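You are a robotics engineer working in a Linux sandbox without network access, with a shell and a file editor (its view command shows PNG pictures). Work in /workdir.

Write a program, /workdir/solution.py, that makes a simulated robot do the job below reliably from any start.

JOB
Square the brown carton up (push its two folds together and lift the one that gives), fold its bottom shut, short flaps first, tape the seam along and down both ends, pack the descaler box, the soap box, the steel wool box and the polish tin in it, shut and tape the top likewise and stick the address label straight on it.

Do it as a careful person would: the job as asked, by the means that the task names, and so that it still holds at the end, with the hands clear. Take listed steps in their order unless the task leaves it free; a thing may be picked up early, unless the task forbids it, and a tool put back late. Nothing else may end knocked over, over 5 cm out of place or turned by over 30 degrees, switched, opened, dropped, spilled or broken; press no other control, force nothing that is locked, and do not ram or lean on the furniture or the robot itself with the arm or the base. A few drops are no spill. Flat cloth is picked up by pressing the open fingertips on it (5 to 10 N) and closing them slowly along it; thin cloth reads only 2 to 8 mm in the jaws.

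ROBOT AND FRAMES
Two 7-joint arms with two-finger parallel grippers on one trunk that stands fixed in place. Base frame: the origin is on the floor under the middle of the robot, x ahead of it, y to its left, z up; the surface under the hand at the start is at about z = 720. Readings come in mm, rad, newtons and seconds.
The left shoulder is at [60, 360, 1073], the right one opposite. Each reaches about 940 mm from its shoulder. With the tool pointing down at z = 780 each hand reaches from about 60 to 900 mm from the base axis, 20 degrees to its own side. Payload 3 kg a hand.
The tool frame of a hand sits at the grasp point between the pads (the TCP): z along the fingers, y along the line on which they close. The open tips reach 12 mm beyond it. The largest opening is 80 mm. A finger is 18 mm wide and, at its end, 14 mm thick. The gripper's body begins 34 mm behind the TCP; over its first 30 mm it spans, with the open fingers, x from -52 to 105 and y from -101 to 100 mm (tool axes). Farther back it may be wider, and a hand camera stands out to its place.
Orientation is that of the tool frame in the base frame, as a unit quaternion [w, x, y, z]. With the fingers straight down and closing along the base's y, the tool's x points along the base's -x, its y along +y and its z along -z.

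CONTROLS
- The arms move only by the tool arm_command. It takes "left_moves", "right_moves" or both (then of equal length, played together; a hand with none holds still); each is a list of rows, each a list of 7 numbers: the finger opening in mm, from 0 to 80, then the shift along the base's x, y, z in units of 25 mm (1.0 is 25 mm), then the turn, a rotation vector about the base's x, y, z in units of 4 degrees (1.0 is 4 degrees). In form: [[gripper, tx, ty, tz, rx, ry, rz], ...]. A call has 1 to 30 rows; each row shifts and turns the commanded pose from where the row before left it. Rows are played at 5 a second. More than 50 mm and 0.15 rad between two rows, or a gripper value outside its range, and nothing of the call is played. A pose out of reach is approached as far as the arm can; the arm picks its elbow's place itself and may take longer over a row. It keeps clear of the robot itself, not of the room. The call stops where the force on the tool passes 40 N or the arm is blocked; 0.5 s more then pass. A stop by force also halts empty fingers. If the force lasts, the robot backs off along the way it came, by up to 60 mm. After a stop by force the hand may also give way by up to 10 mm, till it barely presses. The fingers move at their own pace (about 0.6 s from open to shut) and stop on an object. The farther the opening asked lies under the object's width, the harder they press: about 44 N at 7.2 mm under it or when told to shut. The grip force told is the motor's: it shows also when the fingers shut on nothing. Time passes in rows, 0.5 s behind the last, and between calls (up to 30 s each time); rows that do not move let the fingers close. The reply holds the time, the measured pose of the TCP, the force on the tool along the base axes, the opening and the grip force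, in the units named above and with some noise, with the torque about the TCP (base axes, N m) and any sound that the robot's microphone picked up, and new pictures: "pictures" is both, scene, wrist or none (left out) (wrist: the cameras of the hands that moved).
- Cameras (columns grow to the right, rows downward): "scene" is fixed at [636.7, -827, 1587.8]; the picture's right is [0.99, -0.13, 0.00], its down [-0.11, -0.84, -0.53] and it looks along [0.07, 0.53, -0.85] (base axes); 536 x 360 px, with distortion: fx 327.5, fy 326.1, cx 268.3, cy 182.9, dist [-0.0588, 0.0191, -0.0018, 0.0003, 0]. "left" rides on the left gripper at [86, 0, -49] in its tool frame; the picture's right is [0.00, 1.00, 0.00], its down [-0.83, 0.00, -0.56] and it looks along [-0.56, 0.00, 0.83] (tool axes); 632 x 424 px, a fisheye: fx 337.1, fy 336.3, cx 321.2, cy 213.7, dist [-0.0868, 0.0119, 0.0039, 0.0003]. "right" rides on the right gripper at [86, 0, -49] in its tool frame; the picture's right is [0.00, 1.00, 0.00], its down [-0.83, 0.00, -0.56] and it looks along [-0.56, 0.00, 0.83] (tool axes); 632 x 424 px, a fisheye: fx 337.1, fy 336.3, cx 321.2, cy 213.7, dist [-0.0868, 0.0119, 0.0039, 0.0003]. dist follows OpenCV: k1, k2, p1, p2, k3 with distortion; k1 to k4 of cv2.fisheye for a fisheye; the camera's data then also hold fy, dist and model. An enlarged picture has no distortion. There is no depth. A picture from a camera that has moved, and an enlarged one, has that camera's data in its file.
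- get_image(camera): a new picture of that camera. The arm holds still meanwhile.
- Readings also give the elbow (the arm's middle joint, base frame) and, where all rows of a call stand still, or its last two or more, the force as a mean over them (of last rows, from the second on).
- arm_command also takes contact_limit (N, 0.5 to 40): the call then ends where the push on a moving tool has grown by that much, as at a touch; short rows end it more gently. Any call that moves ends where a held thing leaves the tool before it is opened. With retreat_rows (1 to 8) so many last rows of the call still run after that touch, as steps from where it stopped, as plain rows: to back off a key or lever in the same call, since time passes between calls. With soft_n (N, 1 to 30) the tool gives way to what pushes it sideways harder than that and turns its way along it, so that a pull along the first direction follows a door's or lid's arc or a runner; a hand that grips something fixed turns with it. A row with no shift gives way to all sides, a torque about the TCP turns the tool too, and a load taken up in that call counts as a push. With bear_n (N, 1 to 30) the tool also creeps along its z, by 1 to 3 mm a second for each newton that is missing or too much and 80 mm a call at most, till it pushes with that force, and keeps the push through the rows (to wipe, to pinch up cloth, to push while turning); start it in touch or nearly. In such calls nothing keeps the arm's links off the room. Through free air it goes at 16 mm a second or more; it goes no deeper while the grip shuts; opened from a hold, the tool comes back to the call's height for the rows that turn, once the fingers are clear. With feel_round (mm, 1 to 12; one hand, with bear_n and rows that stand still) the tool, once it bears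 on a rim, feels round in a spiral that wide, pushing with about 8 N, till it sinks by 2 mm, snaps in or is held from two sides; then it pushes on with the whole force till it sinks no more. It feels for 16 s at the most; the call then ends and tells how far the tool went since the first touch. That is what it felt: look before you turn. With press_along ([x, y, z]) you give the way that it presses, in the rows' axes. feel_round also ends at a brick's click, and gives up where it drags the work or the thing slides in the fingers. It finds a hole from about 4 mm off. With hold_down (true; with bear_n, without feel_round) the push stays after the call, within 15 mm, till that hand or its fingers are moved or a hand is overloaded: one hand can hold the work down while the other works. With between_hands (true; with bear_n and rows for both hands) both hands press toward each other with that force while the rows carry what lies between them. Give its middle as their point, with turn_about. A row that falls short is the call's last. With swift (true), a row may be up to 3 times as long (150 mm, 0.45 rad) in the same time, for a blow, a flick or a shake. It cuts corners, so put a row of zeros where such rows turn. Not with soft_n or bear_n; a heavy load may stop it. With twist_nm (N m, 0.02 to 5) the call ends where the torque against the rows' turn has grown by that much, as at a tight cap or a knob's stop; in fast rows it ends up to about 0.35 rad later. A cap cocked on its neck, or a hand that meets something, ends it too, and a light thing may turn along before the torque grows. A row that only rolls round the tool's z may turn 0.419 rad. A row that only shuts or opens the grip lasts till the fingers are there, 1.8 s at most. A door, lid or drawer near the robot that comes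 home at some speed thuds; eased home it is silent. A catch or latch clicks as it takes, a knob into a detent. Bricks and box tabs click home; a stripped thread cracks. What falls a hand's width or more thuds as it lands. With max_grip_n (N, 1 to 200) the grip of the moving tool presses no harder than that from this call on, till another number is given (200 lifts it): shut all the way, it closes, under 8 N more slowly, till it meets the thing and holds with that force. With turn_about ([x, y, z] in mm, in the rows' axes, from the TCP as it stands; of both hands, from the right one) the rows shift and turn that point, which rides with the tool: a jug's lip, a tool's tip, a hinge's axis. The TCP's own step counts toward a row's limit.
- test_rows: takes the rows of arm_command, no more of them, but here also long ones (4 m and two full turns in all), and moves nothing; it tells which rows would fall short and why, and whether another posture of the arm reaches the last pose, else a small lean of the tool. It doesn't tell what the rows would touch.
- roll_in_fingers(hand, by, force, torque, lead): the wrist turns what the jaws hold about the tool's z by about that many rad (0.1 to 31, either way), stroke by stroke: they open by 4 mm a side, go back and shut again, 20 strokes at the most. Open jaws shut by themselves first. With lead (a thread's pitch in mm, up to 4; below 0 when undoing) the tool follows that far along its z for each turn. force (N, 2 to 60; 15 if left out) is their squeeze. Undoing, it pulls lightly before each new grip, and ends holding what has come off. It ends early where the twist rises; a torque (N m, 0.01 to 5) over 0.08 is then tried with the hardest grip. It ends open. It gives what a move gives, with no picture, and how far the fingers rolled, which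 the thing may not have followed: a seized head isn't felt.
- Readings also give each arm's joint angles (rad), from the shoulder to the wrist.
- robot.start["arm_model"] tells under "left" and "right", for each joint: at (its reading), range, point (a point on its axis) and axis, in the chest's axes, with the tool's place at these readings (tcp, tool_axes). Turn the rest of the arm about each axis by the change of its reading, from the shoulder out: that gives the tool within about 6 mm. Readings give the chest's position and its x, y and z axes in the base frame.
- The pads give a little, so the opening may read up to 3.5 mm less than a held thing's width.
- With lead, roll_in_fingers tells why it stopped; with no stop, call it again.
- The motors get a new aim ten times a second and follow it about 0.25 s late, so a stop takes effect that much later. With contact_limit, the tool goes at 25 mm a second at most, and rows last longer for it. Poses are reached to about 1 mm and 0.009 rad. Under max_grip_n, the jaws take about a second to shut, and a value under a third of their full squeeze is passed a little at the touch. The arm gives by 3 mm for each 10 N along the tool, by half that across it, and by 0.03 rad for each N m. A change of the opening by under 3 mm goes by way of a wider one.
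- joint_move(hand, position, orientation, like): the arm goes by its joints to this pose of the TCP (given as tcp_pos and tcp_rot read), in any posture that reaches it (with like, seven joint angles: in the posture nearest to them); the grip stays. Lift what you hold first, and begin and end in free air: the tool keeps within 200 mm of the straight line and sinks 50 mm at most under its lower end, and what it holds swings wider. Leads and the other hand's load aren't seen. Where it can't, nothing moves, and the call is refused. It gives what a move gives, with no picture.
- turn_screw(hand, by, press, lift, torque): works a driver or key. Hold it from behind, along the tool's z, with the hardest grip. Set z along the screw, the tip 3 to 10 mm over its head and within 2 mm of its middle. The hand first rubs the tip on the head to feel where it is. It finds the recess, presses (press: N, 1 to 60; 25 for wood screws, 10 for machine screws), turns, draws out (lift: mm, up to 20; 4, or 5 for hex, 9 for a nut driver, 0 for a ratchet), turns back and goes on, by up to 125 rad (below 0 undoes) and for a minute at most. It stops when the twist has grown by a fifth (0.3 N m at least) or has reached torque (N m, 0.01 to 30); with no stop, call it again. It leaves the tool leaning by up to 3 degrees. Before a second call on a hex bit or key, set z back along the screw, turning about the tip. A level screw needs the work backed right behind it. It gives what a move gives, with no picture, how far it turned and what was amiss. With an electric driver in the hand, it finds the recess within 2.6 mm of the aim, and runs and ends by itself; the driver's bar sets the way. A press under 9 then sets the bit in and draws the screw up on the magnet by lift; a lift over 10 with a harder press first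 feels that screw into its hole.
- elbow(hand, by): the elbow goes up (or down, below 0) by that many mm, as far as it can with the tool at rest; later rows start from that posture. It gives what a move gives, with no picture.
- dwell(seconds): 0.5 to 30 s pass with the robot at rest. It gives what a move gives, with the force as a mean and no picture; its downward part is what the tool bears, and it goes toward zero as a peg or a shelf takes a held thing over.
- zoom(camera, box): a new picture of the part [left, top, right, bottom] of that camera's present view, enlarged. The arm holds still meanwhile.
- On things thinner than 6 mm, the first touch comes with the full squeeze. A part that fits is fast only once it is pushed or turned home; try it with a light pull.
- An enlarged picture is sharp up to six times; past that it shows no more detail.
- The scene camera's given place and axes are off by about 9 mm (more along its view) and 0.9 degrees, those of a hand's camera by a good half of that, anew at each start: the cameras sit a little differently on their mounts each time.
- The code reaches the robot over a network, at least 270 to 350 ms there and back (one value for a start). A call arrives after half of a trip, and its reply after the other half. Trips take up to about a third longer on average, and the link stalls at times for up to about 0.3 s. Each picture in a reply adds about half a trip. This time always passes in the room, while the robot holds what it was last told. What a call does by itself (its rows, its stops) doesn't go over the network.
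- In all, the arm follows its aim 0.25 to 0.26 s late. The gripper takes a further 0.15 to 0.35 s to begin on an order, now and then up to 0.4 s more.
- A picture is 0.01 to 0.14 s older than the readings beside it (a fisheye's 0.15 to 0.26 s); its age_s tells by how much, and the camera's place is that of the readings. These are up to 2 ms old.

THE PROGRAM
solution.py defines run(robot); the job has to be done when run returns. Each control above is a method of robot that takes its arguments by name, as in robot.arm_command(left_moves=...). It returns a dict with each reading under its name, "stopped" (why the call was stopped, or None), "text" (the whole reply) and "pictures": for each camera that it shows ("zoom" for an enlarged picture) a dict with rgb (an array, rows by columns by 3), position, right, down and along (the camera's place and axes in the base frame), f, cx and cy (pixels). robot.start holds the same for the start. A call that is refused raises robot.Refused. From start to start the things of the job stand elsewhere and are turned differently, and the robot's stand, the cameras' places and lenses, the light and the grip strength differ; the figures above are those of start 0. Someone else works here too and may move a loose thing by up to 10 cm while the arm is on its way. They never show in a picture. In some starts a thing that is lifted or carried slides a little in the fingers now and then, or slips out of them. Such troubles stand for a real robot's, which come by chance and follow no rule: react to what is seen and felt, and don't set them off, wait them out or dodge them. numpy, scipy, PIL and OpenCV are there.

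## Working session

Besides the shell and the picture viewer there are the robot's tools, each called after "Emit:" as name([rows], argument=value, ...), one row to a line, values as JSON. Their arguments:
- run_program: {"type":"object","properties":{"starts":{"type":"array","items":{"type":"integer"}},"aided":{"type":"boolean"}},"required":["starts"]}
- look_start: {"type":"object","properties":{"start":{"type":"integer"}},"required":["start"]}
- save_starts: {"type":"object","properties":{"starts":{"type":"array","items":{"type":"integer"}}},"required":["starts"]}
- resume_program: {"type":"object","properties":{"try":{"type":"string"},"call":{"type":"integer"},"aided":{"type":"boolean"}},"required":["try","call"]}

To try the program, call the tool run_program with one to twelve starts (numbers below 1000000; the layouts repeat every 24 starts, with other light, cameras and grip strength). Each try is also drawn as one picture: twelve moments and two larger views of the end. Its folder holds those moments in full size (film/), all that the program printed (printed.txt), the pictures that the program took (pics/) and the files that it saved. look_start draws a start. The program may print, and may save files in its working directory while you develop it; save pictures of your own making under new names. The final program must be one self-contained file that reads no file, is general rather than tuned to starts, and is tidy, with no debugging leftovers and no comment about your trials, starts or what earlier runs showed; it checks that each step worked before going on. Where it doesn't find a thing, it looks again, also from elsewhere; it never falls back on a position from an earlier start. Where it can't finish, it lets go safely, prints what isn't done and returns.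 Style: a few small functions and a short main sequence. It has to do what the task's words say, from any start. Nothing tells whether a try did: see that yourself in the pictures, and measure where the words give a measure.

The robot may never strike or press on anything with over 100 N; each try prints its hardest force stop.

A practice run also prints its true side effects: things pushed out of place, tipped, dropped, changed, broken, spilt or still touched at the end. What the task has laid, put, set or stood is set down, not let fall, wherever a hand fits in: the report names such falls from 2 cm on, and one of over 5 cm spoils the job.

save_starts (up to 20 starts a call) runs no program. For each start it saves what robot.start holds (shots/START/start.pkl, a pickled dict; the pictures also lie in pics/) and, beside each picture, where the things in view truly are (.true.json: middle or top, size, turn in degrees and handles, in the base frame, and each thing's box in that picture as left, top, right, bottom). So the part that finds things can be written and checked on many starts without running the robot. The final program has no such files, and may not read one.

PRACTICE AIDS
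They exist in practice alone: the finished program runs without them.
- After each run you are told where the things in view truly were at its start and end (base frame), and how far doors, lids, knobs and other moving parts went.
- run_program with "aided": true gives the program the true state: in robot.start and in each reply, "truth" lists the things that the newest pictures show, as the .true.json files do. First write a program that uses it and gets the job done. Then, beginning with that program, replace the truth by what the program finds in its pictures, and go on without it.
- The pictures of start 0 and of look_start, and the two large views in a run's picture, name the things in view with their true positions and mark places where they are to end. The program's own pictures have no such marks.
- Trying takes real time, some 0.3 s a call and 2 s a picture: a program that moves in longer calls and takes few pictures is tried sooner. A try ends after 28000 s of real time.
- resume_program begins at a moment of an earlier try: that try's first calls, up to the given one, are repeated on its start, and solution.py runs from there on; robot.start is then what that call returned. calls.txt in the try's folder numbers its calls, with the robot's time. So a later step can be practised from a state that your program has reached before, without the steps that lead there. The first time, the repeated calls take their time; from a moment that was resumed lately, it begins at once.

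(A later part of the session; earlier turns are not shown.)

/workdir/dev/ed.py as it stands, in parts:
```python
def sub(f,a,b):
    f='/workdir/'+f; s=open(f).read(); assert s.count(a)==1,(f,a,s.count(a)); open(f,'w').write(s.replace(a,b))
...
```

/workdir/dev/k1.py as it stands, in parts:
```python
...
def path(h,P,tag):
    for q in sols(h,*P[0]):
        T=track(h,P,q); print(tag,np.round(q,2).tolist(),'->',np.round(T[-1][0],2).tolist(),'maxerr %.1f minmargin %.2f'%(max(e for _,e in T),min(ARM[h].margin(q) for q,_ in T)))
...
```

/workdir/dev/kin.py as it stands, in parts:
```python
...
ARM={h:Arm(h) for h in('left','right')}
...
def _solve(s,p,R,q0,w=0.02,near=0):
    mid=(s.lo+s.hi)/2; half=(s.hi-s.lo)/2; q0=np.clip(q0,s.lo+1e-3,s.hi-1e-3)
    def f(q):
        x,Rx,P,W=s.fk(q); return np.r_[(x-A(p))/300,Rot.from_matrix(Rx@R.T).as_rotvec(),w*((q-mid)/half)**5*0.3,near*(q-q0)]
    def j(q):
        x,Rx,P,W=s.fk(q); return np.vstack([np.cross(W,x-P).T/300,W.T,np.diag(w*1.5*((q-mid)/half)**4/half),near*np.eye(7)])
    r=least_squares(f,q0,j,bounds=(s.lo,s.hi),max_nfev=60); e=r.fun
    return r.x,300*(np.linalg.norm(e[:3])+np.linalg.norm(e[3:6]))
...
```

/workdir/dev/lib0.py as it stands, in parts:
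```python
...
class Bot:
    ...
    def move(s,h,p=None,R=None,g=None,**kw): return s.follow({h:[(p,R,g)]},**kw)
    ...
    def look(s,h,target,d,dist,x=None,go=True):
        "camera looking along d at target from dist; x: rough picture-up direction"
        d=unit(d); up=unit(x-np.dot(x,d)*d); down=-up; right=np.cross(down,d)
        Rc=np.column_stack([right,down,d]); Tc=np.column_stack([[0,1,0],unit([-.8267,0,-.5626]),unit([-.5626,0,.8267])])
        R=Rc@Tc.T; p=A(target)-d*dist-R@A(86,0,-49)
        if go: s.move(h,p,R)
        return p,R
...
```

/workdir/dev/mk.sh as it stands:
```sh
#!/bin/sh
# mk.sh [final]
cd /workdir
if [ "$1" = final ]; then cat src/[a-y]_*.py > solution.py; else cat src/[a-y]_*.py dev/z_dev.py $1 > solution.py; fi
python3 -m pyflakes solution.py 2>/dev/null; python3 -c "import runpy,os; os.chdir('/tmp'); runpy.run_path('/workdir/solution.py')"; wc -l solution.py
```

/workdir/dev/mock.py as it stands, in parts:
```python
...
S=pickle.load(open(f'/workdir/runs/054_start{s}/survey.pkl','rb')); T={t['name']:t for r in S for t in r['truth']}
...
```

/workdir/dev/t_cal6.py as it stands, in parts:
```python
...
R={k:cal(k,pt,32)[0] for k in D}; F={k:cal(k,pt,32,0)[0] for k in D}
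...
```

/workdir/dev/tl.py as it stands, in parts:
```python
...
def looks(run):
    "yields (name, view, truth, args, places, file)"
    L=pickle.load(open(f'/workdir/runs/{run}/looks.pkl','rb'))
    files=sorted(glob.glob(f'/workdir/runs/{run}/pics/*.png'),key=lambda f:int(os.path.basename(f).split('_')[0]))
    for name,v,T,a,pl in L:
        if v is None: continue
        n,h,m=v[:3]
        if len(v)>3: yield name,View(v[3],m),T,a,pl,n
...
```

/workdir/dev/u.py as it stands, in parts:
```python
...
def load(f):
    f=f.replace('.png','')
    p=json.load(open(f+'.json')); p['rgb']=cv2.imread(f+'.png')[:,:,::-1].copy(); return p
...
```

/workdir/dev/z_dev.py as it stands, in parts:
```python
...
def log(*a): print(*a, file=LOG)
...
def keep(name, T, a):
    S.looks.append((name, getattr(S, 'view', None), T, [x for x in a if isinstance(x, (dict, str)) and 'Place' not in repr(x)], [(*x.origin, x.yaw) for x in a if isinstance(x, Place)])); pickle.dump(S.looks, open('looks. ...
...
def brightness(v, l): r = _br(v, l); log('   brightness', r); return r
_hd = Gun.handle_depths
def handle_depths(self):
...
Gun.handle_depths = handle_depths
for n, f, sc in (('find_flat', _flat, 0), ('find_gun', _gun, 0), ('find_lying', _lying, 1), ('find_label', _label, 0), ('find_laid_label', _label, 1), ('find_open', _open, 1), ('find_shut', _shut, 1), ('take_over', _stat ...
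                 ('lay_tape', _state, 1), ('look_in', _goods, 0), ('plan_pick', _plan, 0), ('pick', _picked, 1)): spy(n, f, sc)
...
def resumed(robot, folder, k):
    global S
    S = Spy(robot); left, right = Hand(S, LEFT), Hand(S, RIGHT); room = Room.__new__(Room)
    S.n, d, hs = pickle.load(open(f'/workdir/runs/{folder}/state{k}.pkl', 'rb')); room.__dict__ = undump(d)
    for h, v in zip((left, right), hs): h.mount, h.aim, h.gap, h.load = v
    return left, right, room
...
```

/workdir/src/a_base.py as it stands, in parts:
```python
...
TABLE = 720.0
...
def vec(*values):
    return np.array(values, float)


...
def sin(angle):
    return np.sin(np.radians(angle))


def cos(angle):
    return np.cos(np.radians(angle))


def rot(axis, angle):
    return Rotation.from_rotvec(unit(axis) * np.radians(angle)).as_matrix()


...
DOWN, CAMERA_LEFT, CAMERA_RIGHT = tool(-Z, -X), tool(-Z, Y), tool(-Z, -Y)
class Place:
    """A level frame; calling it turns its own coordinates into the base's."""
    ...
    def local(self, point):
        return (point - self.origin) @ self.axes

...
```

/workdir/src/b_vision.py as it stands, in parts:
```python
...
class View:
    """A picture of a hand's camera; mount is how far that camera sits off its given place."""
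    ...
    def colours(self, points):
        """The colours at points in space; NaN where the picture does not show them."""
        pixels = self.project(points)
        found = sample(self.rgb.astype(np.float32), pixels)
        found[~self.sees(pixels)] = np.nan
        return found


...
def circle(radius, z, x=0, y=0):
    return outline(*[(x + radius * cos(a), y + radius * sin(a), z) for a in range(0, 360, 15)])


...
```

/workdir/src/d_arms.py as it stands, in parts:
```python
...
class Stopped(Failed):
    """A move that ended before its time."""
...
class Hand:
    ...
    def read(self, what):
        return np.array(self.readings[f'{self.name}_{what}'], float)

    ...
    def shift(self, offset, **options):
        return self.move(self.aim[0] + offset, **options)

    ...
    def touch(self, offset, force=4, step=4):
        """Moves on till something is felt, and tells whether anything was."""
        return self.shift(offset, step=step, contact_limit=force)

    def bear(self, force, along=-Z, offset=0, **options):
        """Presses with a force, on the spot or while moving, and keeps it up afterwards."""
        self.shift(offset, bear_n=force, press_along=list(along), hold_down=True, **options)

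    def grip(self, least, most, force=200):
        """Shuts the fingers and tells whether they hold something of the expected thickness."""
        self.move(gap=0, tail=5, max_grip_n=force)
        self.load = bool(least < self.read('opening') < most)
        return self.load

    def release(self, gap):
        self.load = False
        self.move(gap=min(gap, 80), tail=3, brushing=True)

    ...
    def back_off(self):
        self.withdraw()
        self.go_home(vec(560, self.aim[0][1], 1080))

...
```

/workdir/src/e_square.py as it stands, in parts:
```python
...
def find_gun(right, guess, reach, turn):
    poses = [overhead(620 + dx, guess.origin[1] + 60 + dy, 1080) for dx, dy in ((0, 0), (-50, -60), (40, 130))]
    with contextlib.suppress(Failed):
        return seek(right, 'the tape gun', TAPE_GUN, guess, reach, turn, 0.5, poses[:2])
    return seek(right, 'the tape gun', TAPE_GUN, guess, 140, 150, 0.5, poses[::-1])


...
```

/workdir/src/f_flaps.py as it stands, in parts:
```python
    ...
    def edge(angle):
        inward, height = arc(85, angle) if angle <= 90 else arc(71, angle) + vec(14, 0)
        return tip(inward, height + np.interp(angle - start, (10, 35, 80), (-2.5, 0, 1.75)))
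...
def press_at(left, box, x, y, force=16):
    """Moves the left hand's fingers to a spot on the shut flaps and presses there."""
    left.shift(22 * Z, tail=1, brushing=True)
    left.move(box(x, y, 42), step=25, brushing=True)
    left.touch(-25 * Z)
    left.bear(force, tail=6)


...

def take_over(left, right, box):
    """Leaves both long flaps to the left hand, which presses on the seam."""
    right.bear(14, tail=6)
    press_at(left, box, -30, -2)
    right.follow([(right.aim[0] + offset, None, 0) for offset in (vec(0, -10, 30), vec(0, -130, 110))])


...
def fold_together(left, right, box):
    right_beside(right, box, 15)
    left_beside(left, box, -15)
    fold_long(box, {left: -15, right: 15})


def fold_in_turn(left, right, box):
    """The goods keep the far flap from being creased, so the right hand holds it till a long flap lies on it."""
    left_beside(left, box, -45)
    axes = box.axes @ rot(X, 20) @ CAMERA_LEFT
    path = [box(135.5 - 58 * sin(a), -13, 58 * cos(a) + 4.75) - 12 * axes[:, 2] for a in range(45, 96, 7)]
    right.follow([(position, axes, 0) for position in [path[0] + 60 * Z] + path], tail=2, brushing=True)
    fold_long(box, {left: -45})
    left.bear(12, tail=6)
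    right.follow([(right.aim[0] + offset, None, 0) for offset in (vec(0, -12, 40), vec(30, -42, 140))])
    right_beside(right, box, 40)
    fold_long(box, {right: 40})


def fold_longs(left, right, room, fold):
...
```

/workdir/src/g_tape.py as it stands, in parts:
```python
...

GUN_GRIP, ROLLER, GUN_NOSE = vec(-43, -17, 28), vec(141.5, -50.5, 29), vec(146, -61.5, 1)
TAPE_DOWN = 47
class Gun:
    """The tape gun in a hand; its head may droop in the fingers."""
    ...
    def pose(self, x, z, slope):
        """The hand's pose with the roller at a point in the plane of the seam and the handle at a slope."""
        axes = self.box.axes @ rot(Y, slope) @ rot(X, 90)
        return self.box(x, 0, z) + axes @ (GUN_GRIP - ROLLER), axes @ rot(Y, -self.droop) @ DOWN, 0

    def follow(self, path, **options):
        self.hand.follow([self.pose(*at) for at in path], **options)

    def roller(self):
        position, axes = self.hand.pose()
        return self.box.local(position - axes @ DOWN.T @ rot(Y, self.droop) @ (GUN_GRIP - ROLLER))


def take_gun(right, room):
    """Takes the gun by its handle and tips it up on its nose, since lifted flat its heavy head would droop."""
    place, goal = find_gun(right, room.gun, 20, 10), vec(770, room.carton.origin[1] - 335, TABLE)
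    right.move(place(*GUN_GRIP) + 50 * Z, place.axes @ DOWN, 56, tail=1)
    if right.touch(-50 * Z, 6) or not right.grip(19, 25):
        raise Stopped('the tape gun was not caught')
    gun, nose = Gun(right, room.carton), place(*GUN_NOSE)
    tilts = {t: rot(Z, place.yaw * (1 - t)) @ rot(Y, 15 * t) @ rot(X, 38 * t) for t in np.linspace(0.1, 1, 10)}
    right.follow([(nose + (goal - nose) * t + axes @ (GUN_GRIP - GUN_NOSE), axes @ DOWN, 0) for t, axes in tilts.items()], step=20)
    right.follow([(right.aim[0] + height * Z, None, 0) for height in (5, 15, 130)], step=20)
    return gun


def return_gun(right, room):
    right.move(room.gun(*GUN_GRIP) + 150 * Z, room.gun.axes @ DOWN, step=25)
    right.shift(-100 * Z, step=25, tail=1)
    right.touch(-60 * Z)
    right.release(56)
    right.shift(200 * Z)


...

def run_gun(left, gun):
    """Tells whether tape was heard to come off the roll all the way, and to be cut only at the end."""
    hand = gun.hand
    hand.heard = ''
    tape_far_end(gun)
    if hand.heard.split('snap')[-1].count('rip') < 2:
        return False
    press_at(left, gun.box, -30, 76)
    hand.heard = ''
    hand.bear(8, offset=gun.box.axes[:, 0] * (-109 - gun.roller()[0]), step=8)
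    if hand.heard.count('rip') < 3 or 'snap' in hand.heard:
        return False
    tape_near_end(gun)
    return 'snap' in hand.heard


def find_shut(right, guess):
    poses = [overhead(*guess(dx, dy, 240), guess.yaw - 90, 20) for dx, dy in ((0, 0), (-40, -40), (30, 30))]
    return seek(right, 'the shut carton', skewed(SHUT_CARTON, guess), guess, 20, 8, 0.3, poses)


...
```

View /tmp/a.png

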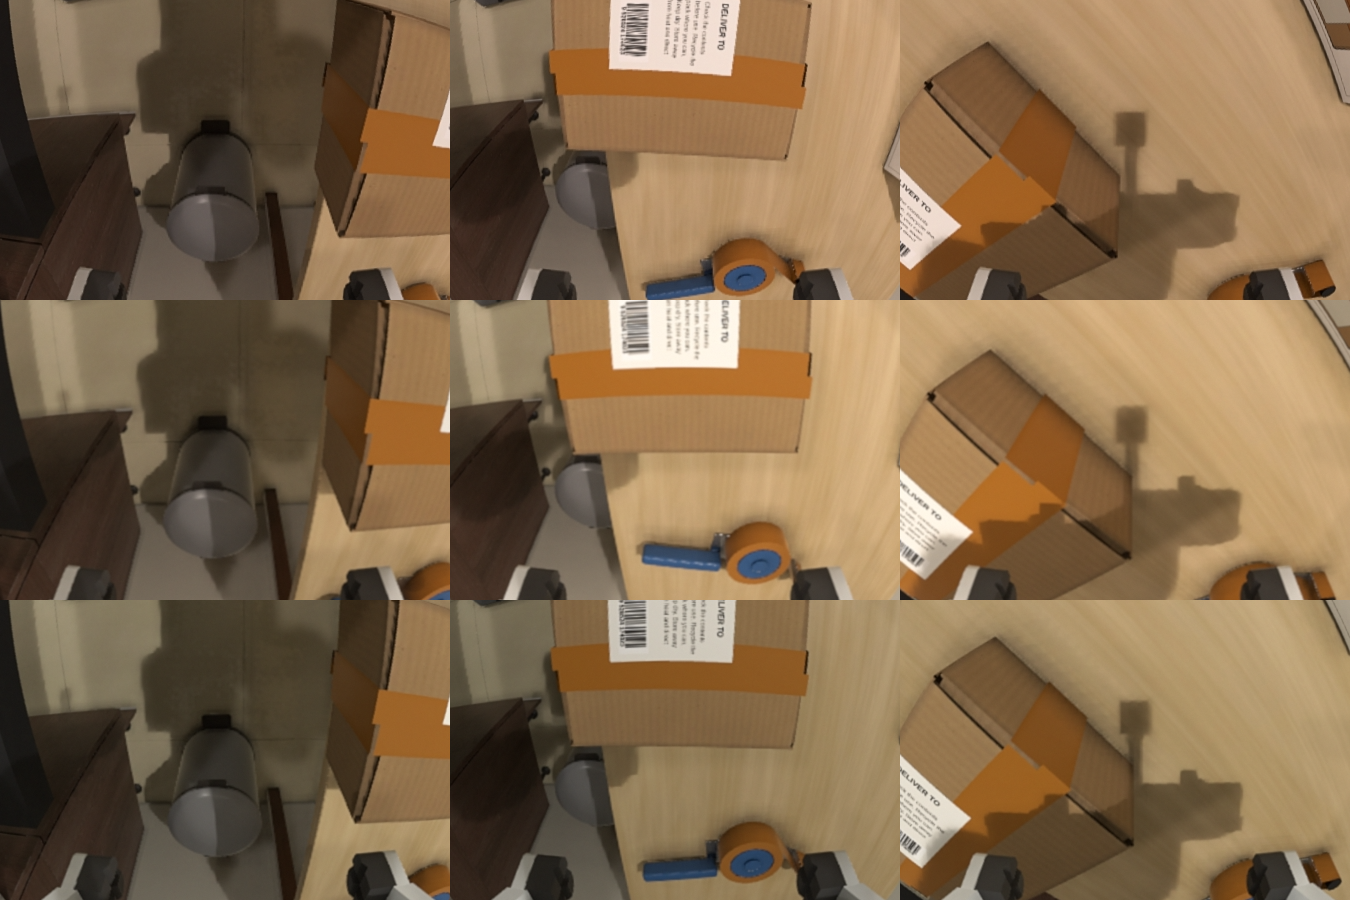

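```bash
cd /workdir; cat dev/tl.py; python3 - <<'E'
import sys; sys.path.insert(0,'dev')
from tl import *
import pickle
L=pickle.load(open('runs/070_start74/looks.pkl','rb'))
held=[l for l in L if l[0]=='held']; g=[l for l in L if l[0]=='find_gun'][1]
v=View(g[1][3],g[1][2]); P=Place(736.4,-638.6,-6.6)
ims=[]
for z in (55,3):
    x,y=np.meshgrid(np.arange(-170,170,.54),np.arange(90,-90,-.54)); pts=np.dstack([x,y,np.full(x.shape,z)])@P.axes.T+P.origin
    im=np.nan_to_num(v.colours(pts)).astype(np.uint8).copy()
    for gx in range(-150,151,50):
        for gy in range(-50,51,50): cv2.circle(im,(int((gx+170)/.54),int((90-gy)/.54)),1,(0,255,0),-1)
    ims.append(cv2.resize(im,(632,334)))
top=np.hstack(ims)
H=[cv2.resize(h[1][3]['rgb'],(316,212)) for h in held]
cv2.imwrite('/tmp/a.png',np.vstack([top,np.hstack(H[:4]),np.hstack(H[4:])])[...,::-1])
E
python3 - <<'E'
import glob,re
for f in sorted(glob.glob('/workdir/runs/0[67]*/log.txt')):
    L=[l for l in open(f,errors='ignore')]
    for i,l in enumerate(L):
        if 'take_over/press_at' in l and ' B ' in l:
            y0=re.search(r'l\[\d+,(-\d+),(\d+)',L[i-1]).groups(); y=re.search(r'l\[\d+,(-\d+),(\d+)',l).groups()
            b=[m for m in L[:i] if m.startswith('   box')][-1]; by=float(re.search(r',(-[\d.]+)/',b).group(1))
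            s=[m for m in L[i:i+8] if m.startswith('   shut')]
            if s: print(f[14:25],'box',by,'touch %.1f'%(int(y0[0])-by),'bear %.1f'%(int(y[0])-by),y[1],re.search(r',(-[\d.]+)/',s[0]).group(1),re.findall(r"'(?:front|back)[%s]': \d+"%('B' if int(y[1])>900 else 'T'),s[0]))
E
grep -a "tape_near_end" runs/062_start3/log.txt runs/070_start87/log.txt | sed -e 's/ q\[[^]]*\]//g' -e 's/  */ /g' | cut -d' ' -f4- | sed -n '1,7p;36,50p'
```

```text
import sys,glob,pickle,json,os,time
exec(''.join(open(f).read() for f in sorted(glob.glob('/workdir/src/[a-i]_*.py'))))
np.set_printoptions(precision=1,suppress=True,linewidth=200)
def looks(run):
    "yields (name, view, truth, args, places, file)"
    L=pickle.load(open(f'/workdir/runs/{run}/looks.pkl','rb'))
    files=sorted(glob.glob(f'/workdir/runs/{run}/pics/*.png'),key=lambda f:int(os.path.basename(f).split('_')[0]))
    for name,v,T,a,pl in L:
        if v is None: continue
        n,h,m=v[:3]
        if len(v)>3: yield name,View(v[3],m),T,a,pl,n
def save(f,im): cv2.imwrite(f,np.ascontiguousarray(im[:,:,::-1]))
def draw(v,lines,place,col=(255,0,255),im=None):
    im=v.rgb.copy() if im is None else im
    for a,b in lines:
        for t in np.linspace(0,1,max(2,int(np.linalg.norm(vec(*a)-vec(*b))/8))):
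            u=v.project(place(*(vec(*a)*(1-t)+vec(*b)*t))); 
            if 0<=u[0]<im.shape[1]-1 and 0<=u[1]<im.shape[0]-1: im[int(round(u[1])),int(round(u[0]))]=col
    return im
064_start28 box -313.8 touch -0.2 bear -1.2 923 -309.8 ["'frontB': 90", "'backB': 86"]
064_start29 box -317.2 touch 1.2 bear 1.2 923 -313.6 ["'frontB': 90", "'backB': 87"]
064_start41 box -310.6 touch 2.6 bear 1.6 923 -307.0 ["'frontB': 90", "'backB': 88"]
065_start52 box -316.6 touch 0.6 bear 0.6 923 -313.0 ["'frontB': 90", "'backB': 87"]
065_start52 box -312.8 touch 5.8 bear 5.8 839 -315.2 ["'frontT': 90", "'backT': 86"]
065_start53 box -313.0 touch 1.0 bear -1.0 923 -307.4 ["'frontB': 90", "'backB': 85"]
065_start53 box -317.4 touch 5.4 bear 5.4 838 -318.8 ["'frontT': 90", "'backT': 90"]
065_start59 box -319.7 touch 0.7 bear 0.7 923 -314.7 ["'frontB': 90", "'backB': 86"]
065_start59 box -316.1 touch 4.1 bear 4.1 839 -317.7 ["'frontT': 90", "'backT': 88"]
065_start65 box -313.4 touch 0.4 bear 0.4 923 -311.8 ["'frontB': 90", "'backB': 88"]
065_start65 box -310.8 touch 4.8 bear 4.8 838 -312.2 ["'frontT': 90", "'backT': 90"]
066_start25 box -317.2 touch 1.2 bear -0.8 923 -313.2 ["'frontB': 90", "'backB': 87"]
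066_start25 box -312.4 touch 4.4 bear 4.4 838 -312.4 ["'frontT': 90", "'backT': 90"]
066_start30 box -316.0 touch 0.0 bear -1.0 923 -310.4 ["'frontB': 90", "'backB': 86"]
066_start30 box -313.6 touch 6.6 bear 6.6 839 -317.0 ["'frontT': 90", "'backT': 85"]
066_start31 box -310.2 touch 2.2 bear 0.2 923 -302.2 ["'frontB': 90", "'backB': 85"]
066_start34 box -316.0 touch 0.0 bear -1.0 922 -308.4 ["'frontB': 90", "'backB': 85"]
066_start34 box -311.2 touch 7.2 bear 6.2 839 -314.8 ["'frontT': 90", "'backT': 85"]
070_start74 box -310.6 touch -3.4 bear -4.4 923 -305.2 ["'frontB': 90", "'backB': 82"]
070_start85 box -317.8 touch -5.2 bear -6.2 923 -314.2 ["'frontB': 90", "'backB': 84"]
070_start85 box -314.6 touch 0.6 bear -0.4 839 -316.6 ["'frontT': 87", "'backT': 90"]
070_start86 box -313.0 touch -4.0 bear -6.0 923 -309.4 ["'frontB': 90", "'backB': 84"]
070_start86 box -313.0 touch 1.0 bear 0.0 838 -314.6 ["'frontT': 89", "'backT': 90"]
070_start87 box -318.8 touch -4.2 bear -5.2 923 -317.4 ["'frontB': 90", "'backB': 85"]
070_start87 box -316.2 touch 1.2 bear -0.8 839 -318.6 ["'frontT': 87", "'backT': 90"]
r[405,-320,1066] F[0,-1,-2] M[-0.1,0.0,0.0] g22.0 
B r[405,-320,1065] F[0,0,0] M[-0.1,-0.3,-0.0] g22.0 
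r[345,-322,1006] F[-1,0,-5] M[0.0,0.5,0.0] g21.9 
B r[346,-322,1006] F[-3,0,-4] M[0.0,0.6,-0.0] g21.6 TXT ['heard: rip']
B r[348,-322,958] F[-4,0,-4] M[0.0,0.7,0.0] g22.3 TXT ['heard: rip']
r[410,-319,1012] F[-8,-1,0] M[-0.1,0.7,-0.2] g22.3 TXT ['heard: snap']
r[370,-320,1126] F[1,0,-4] M[-0.0,0.2,0.0] g22.3 
```

View /tmp/a.png

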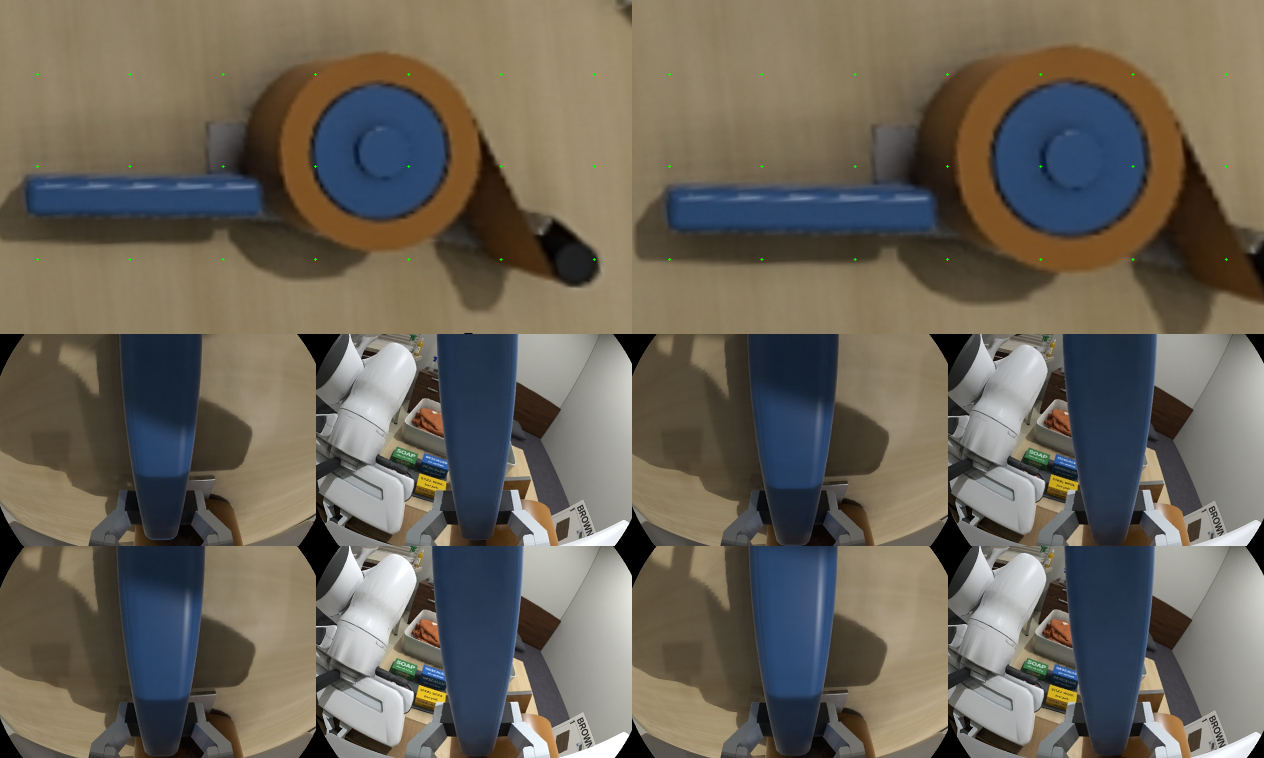

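```bash
cd /workdir; cat > dev/x_pry.py <<'E'
def run(robot):
    global GUN_GRIP
    left, right, room = resumed(robot, '070_start74', 2)
    room.carton = box = find_shut(right, room.carton); along = box.axes[:, 0]
    Gun.handle_depths = lambda s: 0
    def rel():
        right.look(); keep('held', {}, []); t = S.fresh.get('blue tape gun'); p, R = right.pose()
        log('>> in hand', t and -DOWN @ R.T @ (vec(*t['centre']) - p), 'ff', right.read('finger_force'))
    def ramp(gun, d, n, step, tag):
        o = []
        for k in range(n):
            right.heard = ''; right.follow([(right.aim[0] + d * step, None, 0)] + [(None, None, 0)] * 3)
            o.append('%.0f:%.1f/%.2f/%.1f%s' % (gun.roller()[0], right.read('contact_force') @ along, right.read('moment')[1], right.read('opening'), right.heard.replace('heard: ', '*')))
        log('>>', tag, ' '.join(o))
    for gx, real in ((-27, -30.5), (-35, -35)):
        try:
            GUN_GRIP = vec(real, -17, 28); log('>> variant', gx)
            place, goal = find_gun(right, room.gun, 20, 10), vec(770, room.carton.origin[1] - 335, TABLE)
            right.move(place(-45, -17, 78), place.axes @ DOWN, 50, tail=1); right.touch(-50 * Z, 6)
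            right.move(place(gx, -17, 28), gap=36, step=4, tail=2); right.grip(19, 25); rel()
            gun, nose = Gun(right, room.carton), place(*GUN_NOSE)
            tilts = {t: rot(Z, place.yaw * (1 - t)) @ rot(Y, 15 * t) @ rot(X, 38 * t) for t in np.linspace(0.1, 1, 10)}
            if gx == -35: right.follow([(nose + (goal - nose) * t + axes @ (GUN_GRIP - GUN_NOSE), axes @ DOWN, 0) for t, axes in tilts.items()], step=20)
            right.follow([(right.aim[0] + height * Z, None, 0) for height in (5, 10, 15, 130)], step=18)
            position, axes, _ = gun.pose(170, 50, 50)
            right.move(position + vec(-60, -180, 0), axes, step=25)
            gun.follow([(170, 50, 50), (165, 0, 65)], tail=2); rel()
            gun.box = Place(*box(0, -35, 0)[:2], box.yaw, box.origin[2])
            for psi in (85, 75, 66):
                gun.follow([(150, -47, psi), (140, -47, psi)], tail=2); ramp(gun, -along, 7, 5, f'far {psi}'); gun.follow([(150, -47, psi)])
            gun.box = box
            gun.follow([(150, -47, 80), (135, -47, 80)], tail=2); ramp(gun, -along, 10, 1.5, 'far seam'); ramp(gun, Z, 4, 10, 'up')
            gun.follow([(160, 0, 80), (160, 70, 70)])
            gun.box = Place(*box(0, -35, 0)[:2], box.yaw, box.origin[2])
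            gun.follow([(160, 70, 70), (-120, 70, 50), (-150, 20, 35)])
            for psi in (25, 10):
                gun.follow([(-140, -47, psi)], tail=2); ramp(gun, along, 6, 4, f'near {psi}'); log('>> q', right.read('joint angles').round(2).tolist()); gun.follow([(-140, -47, psi)])
            gun.follow([(-150, 20, 35), (-120, 80, 50)])
            position, axes, _ = gun.pose(-100, 80, 50); right.move(position - 150 * Y, axes, step=30, tail=1)
            return_gun(right, room)
        except Stopped as e:
            log('>> stopped', e); right.back_off()
E
sh dev/mk.sh dev/x_pry.py
```

```text
1637 solution.py
```

Emit:
resume_program(try="070_start74", call=118, aided=true)

```text
start 74: the program ran to its end; ended at 604 s after 160 calls; force stops 0; side effects: parcel back bottom is still touched; parcel front bottom is still touched; picture: runs/071_start74/film.png
truly, at the start (base frame, mm): brown carton middle [691.0, -282.0, 722.0], turned -92.0 degrees; descaler box middle [725.0, 60.0, 751.0], turned 4.0 degrees; brown carton inside top [647.0, -280.0, 808.0], turned -92.0 degrees; soap box middle [616.0, 52.0, 742.0], turned 4.0 degrees; steel wool box middle [732.0, -32.0, 747.0], turned 4.0 degrees; polish tin middle [622.0, -40.0, 741.0], turned -86.0 degrees; address label middle [860.0, 22.0, 795.0], turned -71.0 degrees; brown carton back bottom flap middle [591.0, -448.0, 732.0], turned to 0.0 degrees (shut 90.0, open 0.0); brown carton front bottom flap middle [598.0, -278.0, 722.0], turned to 0.0 degrees (shut 90.0, open 0.0); brown carton left bottom flap middle [603.0, -243.0, 729.0], turned to 0.0 degrees (shut 90.0, open 0.0); brown carton back wall middle [685.0, -452.0, 732.0], turned to 178.0 degrees (shut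 90.0, open 0.0); brown carton left wall middle [693.0, -247.0, 729.0], turned to 2.0 degrees (shut 90.0, open 0.0); brown carton back top flap middle [778.0, -456.0, 732.0], turned to 0.0 degrees (shut 90.0, open 0.0)
truly, at the end (base frame, mm): brown carton middle [618.0, -392.0, 856.0], turned 0.0 degrees; descaler box middle [725.0, 60.0, 751.0], turned 4.0 degrees; soap box middle [616.0, 52.0, 742.0], turned 4.0 degrees; steel wool box middle [732.0, -32.0, 747.0], turned 4.0 degrees; polish tin middle [622.0, -40.0, 741.0], turned -86.0 degrees; address label middle [860.0, 22.0, 795.0], turned -71.0 degrees; brown carton front bottom flap middle [618.0, -349.0, 907.0], turned to 90.6 degrees (shut 90.0, open 0.0); brown carton left bottom flap middle [541.0, -306.0, 897.0], turned to 97.9 degrees (shut 90.0, open 0.0); brown carton back bottom flap middle [622.0, -261.0, 912.0], turned to 82.8 degrees (shut 90.0, open 0.0); brown carton right bottom flap middle [699.0, -305.0, 901.0], turned to 93.5 degrees (shut 90.0, open 0.0); brown carton left wall middle [498.0, -305.0, 856.0], turned to 88.6 degrees (shut 90.0, open 0.0); brown carton back wall middle [623.0, -219.0, 856.0], turned to 91.4 degrees (shut 90.0, open 0.0); brown carton right wall middle [742.0, -306.0, 856.0], turned to 88.6 degrees (shut 90.0, open 0.0); brown carton front top flap middle [618.0, -393.0, 763.0], turned to -1.4 degrees (shut 90.0, open 0.0); brown carton left top flap middle [498.0, -305.0, 766.0], turned to 0.0 degrees (shut 90.0, open 0.0); brown carton back top flap middle [623.0, -221.0, 763.0], turned to 3.0 degrees (shut 90.0, open 0.0)
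truly, parts that move: brown carton back bottom flap turns from 90 (shut) to 0 (open) degrees: 0 at the start, -2.8 to 87.6 on the way, 82.8 at the end; brown carton front bottom flap turns from 90 (shut) to 0 (open) degrees: 0 at the start, 0 to 90.6 on the way, 90.6 at the end; brown carton left bottom flap turns from 90 (shut) to 0 (open) degrees: 0 at the start, -0.2 to 156.3 on the way, 97.9 at the end; brown carton back wall turns from 90 (shut) to 0 (open) degrees: 178 at the start, 47 to 178 on the way, 91.4 at the end; brown carton left wall turns from 90 (shut) to 0 (open) degrees: 2 at the start, 2 to 133 on the way, 88.6 at the end; brown carton back top flap turns from 90 (shut) to 0 (open) degrees: 0 at the start, 0 to 4.7 on the way, 3 at the end; brown carton left top flap turns from 90 (shut) to 0 (open) degrees: 0 at the start, 0 to 0 on the way, 0 at the end; brown carton front top flap turns from 90 (shut) to 0 (open) degrees: 0 at the start, -2.9 to 2.2 on the way, -1.4 at the end
```

```bash
cd /workdir; grep -a ">>\|STOP\|out of reach\|Error" runs/071_start74/log.txt | cut -c1-260
```

```text
>> variant -27
>> in hand [-28.4 -17.3  -1.1] ff 21.2
>> in hand [-29.  -17.3  -0.5] ff 20.7
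>> far 85 137:-0.5/0.14/22.2 135:2.9/-0.26/22.2 131:3.3/-0.54/22.0 126:3.0/-0.55/22.6 121:3.1/-0.52/23.2 117:4.5/-0.59/23.2 113:5.0/-0.71/24.0
>> far 75 138:-0.0/0.13/21.9 136:3.0/-0.19/21.9 133:5.5/-0.51/22.3 129:5.6/-0.57/22.7 124:5.7/-0.58/23.6 118:5.3/-0.60/24.4 113:6.2/-0.65/25.2
>> far 66 142:5.1/-0.50/22.1 137:6.5/-0.56/22.6 131:6.5/-0.56/23.5 126:6.1/-0.55/24.1 123:6.2/-0.63/24.5 118:7.3/-0.64/25.5 112:5.6/-0.67/26.4
>> far seam 136:-0.2/0.13/22.0 134:-0.1/0.07/22.0 134:2.0/-0.16/22.0 134:3.2/-0.35/22.0 133:3.0/-0.47/22.0 132:2.4/-0.51/21.9 129:4.5/-0.56/22.0 129:3.5/-0.51/22.4 127:4.4/-0.53/22.4 126:5.1/-0.50/22.6
>> up 126:3.8/-0.50/22.6 125:4.4/-0.56/22.7 125:3.0/-0.52/22.7 125:2.1/-0.35/22.7
>> near 25 -132:1.4/-0.77/30.2 -128:-0.3/-0.77/30.2 -124:-0.6/-0.87/30.2 -121:-0.3/-0.93/30.2 -116:-0.6/-0.90/30.2 -111:-0.4/-0.98/30.2
>> q [-0.8, 0.15, 0.21, 2.63, 0.98, 1.75, -0.86]
>> near 10 -135:-0.2/-0.72/30.3 -131:-0.5/-0.77/30.3 -128:-0.5/-0.79/30.3 -124:0.3/-0.88/30.3 -119:0.7/-0.97/30.3 -114:0.2/-1.06/30.3
>> q [-0.88, 0.28, 0.26, 2.64, 0.92, 1.66, -1.16]
>> variant -35
>> in hand [-35.7 -17.3  -0.3] ff 20.6
>> in hand [-35.6 -16.7  -0.2] ff 21.4
>> far 85 138:-0.1/0.10/22.2 133:0.2/0.07/22.2 130:4.0/-0.51/22.1 125:4.0/-0.62/22.5 120:2.8/-0.58/23.2 115:4.0/-0.60/23.6 111:3.4/-0.65/23.9
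>> far 75 137:0.4/0.19/22.1 134:2.0/-0.10/22.1 132:5.8/-0.52/22.3 127:5.4/-0.54/22.9 121:6.2/-0.59/23.5 116:5.2/-0.60/24.5 111:6.2/-0.62/24.7
>> far 66 139:5.6/-0.51/22.4 135:5.7/-0.53/22.6 130:6.1/-0.58/23.2 126:5.7/-0.62/24.0 121:6.5/-0.63/24.6 116:5.1/-0.61/25.1 111:5.7/-0.71/25.8
>> far seam 135:0.1/0.10/21.9 133:0.7/0.12/21.9 133:0.8/0.03/21.9 132:2.6/-0.21/21.9 132:2.4/-0.39/21.9 131:3.2/-0.48/21.9 131:2.9/-0.54/21.9 128:3.8/-0.50/22.1 127:4.2/-0.52/22.1 125:5.4/-0.56/22.6
>> up 124:2.4/-0.42/22.8 124:3.9/-0.48/22.8 124:2.9/-0.36/22.8 124:1.2/-0.27/22.8
>> near 25 -133:-0.2/-0.97/30.2 -129:-0.1/-0.95/30.2 -126:-0.6/-1.04/30.2 -122:-0.3/-0.93/30.2 -117:-0.8/-1.02/30.2 -113:1.3/-0.95/30.2
>> q [-1.04, 0.15, 0.43, 2.65, 0.96, 1.73, -0.83]
>> near 10 -136:0.7/-0.77/29.3 -131:0.3/-0.66/29.3 -127:-0.8/-0.61/29.3 -123:0.6/-0.56/29.3 -119:1.0/-0.81/29.3 -116:-0.2/-0.83/29.3
>> q [-1.1, 0.28, 0.46, 2.67, 0.89, 1.62, -1.15]
```

```bash
cd /workdir; grep -a -A7 ">> up" runs/071_start74/log.txt | cut -c1-200 | head -20; grep -a "tape_near_end" runs/070_start87/log.txt | sed -e 's/ q\[[^]]*\]//g' -e 's/  */ /g' | cut -d' ' -f4- | head -7; ls runs/071_start74/film
```

```text
>> up 126:3.8/-0.50/22.6 125:4.4/-0.56/22.7 125:3.0/-0.52/22.7 125:2.1/-0.35/22.7
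175 408s   r[756,-300,1145] F[0,1,-4] M[-0.0,0.2,-0.0] g22.1  
176 411s   r[352,-342,1051] F[0,0,2] M[0.1,-0.6,0.0] g22.4  
177 413s   r[341,-345,962] F[-1,0,2] M[-0.0,-0.8,0.0] g30.2  
178 415s ramp:1607  r[346,-343,962] F[1,-1,2] M[-0.0,-0.8,-0.0] g30.2  
179 417s ramp:1607  r[350,-343,962] F[0,-1,2] M[-0.1,-0.8,-0.0] g30.2  
180 418s ramp:1607  r[354,-343,961] F[-1,0,2] M[-0.0,-0.9,0.1] g30.2  
181 420s ramp:1607  r[357,-343,961] F[0,1,2] M[-0.1,-0.9,0.0] g30.2  
--
>> up 124:2.4/-0.42/22.8 124:3.9/-0.48/22.8 124:2.9/-0.36/22.8 124:1.2/-0.27/22.8
254 556s   r[752,-302,1148] F[0,0,-5] M[0.0,0.2,0.0] g21.9  
255 560s   r[347,-343,1053] F[0,1,0] M[0.0,-0.4,0.1] g22.5  
256 561s   r[338,-342,961] F[0,0,3] M[-0.0,-1.0,-0.0] g30.2  
257 563s ramp:1607  r[342,-342,962] F[0,0,3] M[-0.0,-1.0,0.0] g30.2  
258 565s ramp:1607  r[345,-343,961] F[0,1,2] M[-0.0,-1.0,0.0] g30.2  
259 566s ramp:1607  r[349,-344,961] F[-1,1,3] M[-0.0,-1.0,0.0] g30.2  
260 568s ramp:1607  r[353,-344,962] F[0,-1,2] M[-0.0,-0.9,0.0] g30.2  
r[412,-330,1061] F[0,0,4] M[0.1,-0.5,0.0] g22.0 
B r[412,-330,1060] F[-1,-1,5] M[0.1,-0.6,0.1] g21.8 
r[352,-334,1004] F[0,0,-3] M[0.0,0.3,0.0] g21.8 
B r[358,-333,1004] F[-3,0,-4] M[-0.1,0.7,-0.0] g21.8 TXT ['heard: rip']
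B r[359,-334,972] F[-4,0,-4] M[-0.0,0.7,-0.0] g21.8 TXT ['heard: rip']
r[421,-329,1021] F[-4,-1,-4] M[-0.1,0.8,-0.2] g22.4 TXT ['heard: snap']
r[378,-332,1125] F[0,0,-4] M[0.0,0.2,-0.0] g22.3 
00_0s.png
01_28s.png
02_55s.png
03_90s.png
04_121s.png
05_169s.png
06_212s.png
07_264s.png
08_311s.png
09_411s.png
10_508s.png
11_604s.png
```

View /workdir/runs/071_start74/film/09_411s.png

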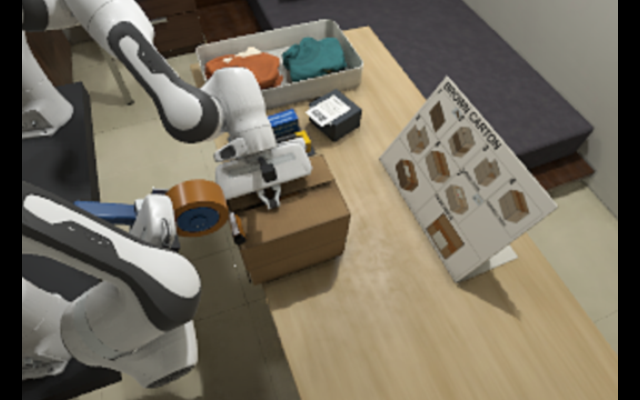

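```bash
cd /workdir; cat > /tmp/k.py <<'E'
import sys; sys.path.insert(0,'dev')
import kin as K
from tl import *
G=vec(-24,-17,28); Ro=vec(141.5,-50.5,29)
def t(tag,p,R,q):
    q,e=K._solve(K.ARM['right'],p,R,np.array(q)); print(tag,p.round(),'d %.0f err %.1f'%(np.linalg.norm(p-207*R[:,2]-vec(60,-360,1073)),e),q.round(2).tolist())
for g in ((730,-793,23),(746,-783,0.6),(770,-800,10),(800,-800,10),(830,-800,10)):
    P=Place(*g); t('pick',P(*G),P.axes@DOWN,[-0.6,0.6,0,1.2,0,1.1,-0.5])
G=vec(-28.5,-17,28)
for b in ((635,-310,0,818),(655,-335,-5,818),(655,-335,5,818),(615,-300,5,903),(615,-300,-5,903)):
    B=Place(*b)
    for x,z,s,q in ((150,-47,90,[-0.5,1,.4,1.3,1.1,1.5,.8]),(-134,-5,5,[-0.8,0.3,0.3,2.7,1.1,1.5,-1.0]),(-134,-47,5,[-0.8,0.3,0.3,2.7,1.1,1.5,-1.0])):
        A=B.axes@rot(Y,s)@rot(X,90); t(str(b),B(x,0,z)+A@(G-Ro),A@DOWN,q)
print(K.ARM['right'].lo.round(2).tolist(),K.ARM['right'].hi.round(2).tolist())
E
python3 /tmp/k.py; grep -ah "lay_tape/run_gun" runs/070_start8[567]/log.txt | cut -d' ' -f5-9; grep -ah "   shut" runs/070_start87/log.txt | cut -c1-40 | head -1
```

```text
pick [ 715. -818.  748.] d 808 err 1.6 [-0.61, 1.47, 0.0, 0.48, -0.0, 1.19, -1.01]
pick [ 722. -800.  748.] d 804 err 0.1 [-0.59, 1.39, 0.0, 0.63, -0.0, 1.12, -0.6]
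pick [ 749. -821.  748.] d 838 err 36.5 [-0.59, 1.48, 0.0, 0.47, -0.0, 1.15, -0.76]
pick [ 779. -821.  748.] d 862 err 65.4 [-0.57, 1.48, 0.0, 0.47, -0.0, 1.11, -0.74]
pick [ 809. -821.  748.] d 888 err 94.7 [-0.55, 1.48, 0.0, 0.47, -0.0, 1.08, -0.73]
(635, -310, 0, 818) [ 818. -309.  941.] d 786 err 0.0 [-0.27, 1.23, 0.1, 0.86, 1.37, 1.73, 1.05]
(635, -310, 0, 818) [ 335. -309.  861.] d 380 err 0.0 [-0.39, 0.43, -0.12, 2.65, 1.07, 1.65, -1.45]
(635, -310, 0, 818) [ 335. -309.  819.] d 405 err 0.0 [-0.7, 0.58, 0.16, 2.59, 1.0, 1.48, -1.46]
(655, -335, -5, 818) [ 838. -350.  941.] d 796 err 0.0 [-0.31, 1.3, 0.09, 0.73, 1.41, 1.71, 1.11]
(655, -335, -5, 818) [ 356. -308.  861.] d 382 err 0.0 [-0.55, 0.43, 0.03, 2.65, 1.14, 1.58, -1.42]
(655, -335, -5, 818) [ 356. -308.  819.] d 407 err 0.0 [-0.48, 0.58, -0.02, 2.58, 1.16, 1.58, -1.5]
(655, -335, 5, 818) [ 838. -318.  941.] d 823 err 22.4 [-0.49, 1.66, 1.29, 0.47, 0.19, 1.65, 1.37]
(655, -335, 5, 818) [ 356. -360.  861.] d 431 err 0.0 [-0.72, 0.49, 0.11, 2.49, 0.86, 1.64, -1.33]
(655, -335, 5, 818) [ 356. -360.  819.] d 453 err 0.0 [-0.5, 0.63, -0.08, 2.42, 0.92, 1.67, -1.43]
(615, -300, 5, 903) [ 798. -283. 1026.] d 768 err 0.0 [-0.3, 1.03, 0.19, 1.03, 1.3, 1.75, 1.09]
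(615, -300, 5, 903) [ 316. -325.  946.] d 347 err 0.0 [-0.11, 0.14, -0.48, 2.73, 0.93, 1.8, -1.29]
(615, -300, 5, 903) [ 316. -325.  904.] d 364 err 0.0 [-0.37, 0.28, -0.2, 2.69, 0.93, 1.72, -1.37]
(615, -300, -5, 903) [ 798. -315. 1026.] d 739 err 0.0 [-0.42, 0.9, 0.29, 1.26, 1.3, 1.58, 1.02]
(615, -300, -5, 903) [ 316. -273.  946.] d 295 err 0.0 [0.76, 0.02, -1.25, 2.91, 1.18, 1.67, -1.28]
(615, -300, -5, 903) [ 316. -273.  904.] d 315 err 0.0 [-0.19, 0.21, -0.27, 2.85, 1.21, 1.66, -1.42]
[-2.86, -1.73, -2.86, 0.1, -2.86, -0.58, -3.65] [2.86, 1.73, 2.86, 3.04, 2.86, 3.12, 2.08]
r[534,-319,1108] F[1,0,9] M[0.1,0.0,0.0] g21.9 q[-0.7,0.1,0.3,2.2,1.2,1.8,0.7]
r[533,-309,1022] F[0,0,7] M[0.0,0.0,0.0] g21.8 q[-0.9,0.2,0.5,2.3,1.3,1.6,0.5]
r[536,-312,1105] F[2,0,6] M[0.0,0.0,-0.0] g21.7 q[-0.8,0.1,0.4,2.2,1.2,1.8,0.6]
r[541,-313,1021] F[1,0,4] M[-0.0,0.0,0.0] g22.0 q[-1.0,0.3,0.6,2.2,1.2,1.6,0.5]
r[543,-323,1107] F[0,0,6] M[0.2,-0.0,0.0] g22.0 q[-0.7,0.2,0.4,2.2,1.2,1.8,0.7]
r[536,-313,1024] F[2,1,8] M[0.1,-0.0,-0.0] g22.0 q[-0.9,0.3,0.6,2.3,1.2,1.6,0.5]
   shut (638.8,-317.4/3.4 s0.51) ([641.0
```

```bash
cd /workdir; python3 - <<'E'
exec(open('dev/ed.py').read())
f='src/g_tape.py'; s=open(f).read()
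i=s.index('GUN_GRIP, ROLLER'); j=s.index('def run_gun')
new='''HANDLE, GUN_GRIP, ROLLER = vec(-65, -17, 28), vec(-28.5, -17, 28), vec(141.5, -50.5, 29)
TAPE_DOWN = 47


class Gun:
    """The tape gun in a hand, at work on a carton."""

    def __init__(self, hand, box):
        self.hand, self.box, self.to_roller = hand, box, ROLLER - GUN_GRIP

    def pose(self, x, z, slope):
        """The hand's pose with the roller at a point in the plane of the seam and the handle at a slope."""
        axes = self.box.axes @ rot(Y, slope) @ rot(X, 90)
        return self.box(x, 0, z) - axes @ self.to_roller, axes @ DOWN, 0

    def follow(self, path, **options):
        self.hand.follow([self.pose(*at) for at in path], **options)

    def roller(self):
        position, axes = self.hand.pose()
        return self.box.local(position + axes @ DOWN.T @ self.to_roller)


def drag_gun(right, room, offset=0):
    """Slides the gun over the table to its place or near it, and leaves the fingers loosely round its handle."""
    place = find_gun(right, room.gun, 20, 10)
    right.move(place(*HANDLE) + 50 * Z, place.axes @ DOWN, 56, tail=1)
    if right.touch(-50 * Z, 6) or not right.grip(19, 25):
        raise Stopped('the tape gun was not caught')
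    right.move(room.gun(*HANDLE) + offset, room.gun.axes @ DOWN, step=12, tail=1)
    right.release(32)


def take_gun(right, room):
    """Takes the gun with a finger against its roll, which keeps the handle from prying the jaws open."""
    drag_gun(right, room, vec(-20, 10, 0))
    right.shift(room.gun.axes @ (GUN_GRIP - HANDLE + 6 * X), step=6, tail=1)
    right.grip(19, 25)
    right.shift(15 * Z, step=5)
    right.follow([(right.aim[0] + vec(-5, 5, 30), None, 0), (vec(640, room.carton.origin[1] - 300, 940), None, 0)], step=18)
    return Gun(right, room.carton)


def return_gun(right, room):
    right.move(room.gun(*GUN_GRIP) + vec(-6, 3, 150), room.gun.axes @ DOWN, step=25)
    right.shift(-100 * Z, step=25, tail=1)
    right.touch(-60 * Z)
    right.release(56)
    right.follow([(right.aim[0] + offset, None, None) for offset in (-15 * X, vec(-15, 0, 200))])


def tape_far_end(gun):
    """Sets the tape on the far wall and rolls it up and over the edge."""
    hand, along = gun.hand, gun.box.axes[:, 0]
    position, axes, _ = gun.pose(170, 50, 50)
    hand.move(position + vec(-60, -180, 0), axes, step=25)
    gun.follow([(170, 50, 50), (165, 0, 65), (147, -TAPE_DOWN, 89)], tail=2)
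    hand.touch(-40 * along)
    hand.bear(5, -along, tail=4)
    hand.bear(5, -along, Z * (-2 - gun.roller()[2]), step=6)
    radius = gun.roller()[0] - 121.25
    gun.follow([(121 + radius * cos(a), 3 + 17 * sin(a), 89 - a / 18) for a in range(15, 91, 15)] + [(108, 18, 82)], tail=3)
    for _ in range(4):
        if hand.read('contact_force') @ along < 2.3:
            return hand.bear(8, tail=5)
        hand.shift(5 * Z, tail=3)
    raise Stopped('the roller hangs on the edge')


def tape_near_end(gun):
    """Rolls the tape over the near edge and down the wall, and cuts it."""
    hand, along = gun.hand, gun.box.axes[:, 0]
    gun.to_roller[0] += gun.roller()[2] - 16.5
    x, _, z = gun.roller()
    gun.follow([(x, z, slope) for slope in range(76, 39, -6)], tail=1)
    hand.bear(6, tail=6)
    z = gun.roller()[2]
    gun.follow([(-121 - 13 * sin(a), z - 14 + 13 * cos(a), 40 - a / 3) for a in range(0, 91, 15)] + [(-134, z - 22, 6)], tail=2)
    hand.bear(5.5, along, tail=6)
    hand.bear(5.5, along, Z * (-TAPE_DOWN - gun.roller()[2]), step=6)
    if hand.read('contact_force')[2] > -1:
        raise Stopped('the roller hangs on the edge')
    x = gun.roller()[0]
    gun.follow([(x, -TAPE_DOWN, slope) for slope in range(12, 53, 4)], tail=2)
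    gun.follow([(x - 30, 8 - TAPE_DOWN, 55), (-170, 60, 50)])


'''
open(f,'w').write(s[:i]+new+s[j:])
sub(f,'''    take_gun(right, room)
    return_gun(right, room)
    return False''','''    drag_gun(right, room)
    right.shift(200 * Z)
    return False''')
f='src/f_flaps.py'
sub(f,'def take_over(left, right, box):','def take_over(left, right, box, y):')
sub(f,'press_at(left, box, -30, -2)','press_at(left, box, -30, y)')
sub(f,'''{left: -15, right: 15})
''','''{left: -15, right: 15})
    take_over(left, right, box, 9)
''')
sub(f,'''{right: 40})
''','''{right: 40})
    take_over(left, right, box, -1)
''')
sub(f,'''        take_over(left, right, box)
''','')
f='dev/z_dev.py'; s=open(f).read()
i=s.index('_hd = Gun'); j=s.index('for n, f, sc in')
open(f,'w').write(s[:i]+'''_tne = tape_near_end
def tape_near_end(gun):
    h = gun.hand; t = None
    if S.aided: h.look(); p, R = h.pose(); t = S.fresh.get('blue tape gun')
    log('   gun in hand', t and -DOWN @ R.T @ (vec(*t['centre']) - p), 'roller', gun.roller(), 'ff', h.read('finger_force')); _tne(gun)
'''+s[j:])
E
grep -n "_hd" dev/*.py; sh dev/mk.sh; python3 dev/mock.py 9 | tail -3; sed -i 's/066_start31/070_start74/' dev/x_tape.py; sh dev/mk.sh dev/x_tape.py
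```

```text
dev/mock_more.py:7:G['_hd']=lambda self:np.array([30.,30.])
1586 solution.py
END 294 ([755.0, -222.0, 722.0], -84.0, 0) {'backwall': 178}
Stopped: the tape does not take. Not done: tape the bottom, turn the carton over, pack the goods, fold the top shut, tape the top, stick the label on
clock 653.3999999999997
1592 solution.py
```

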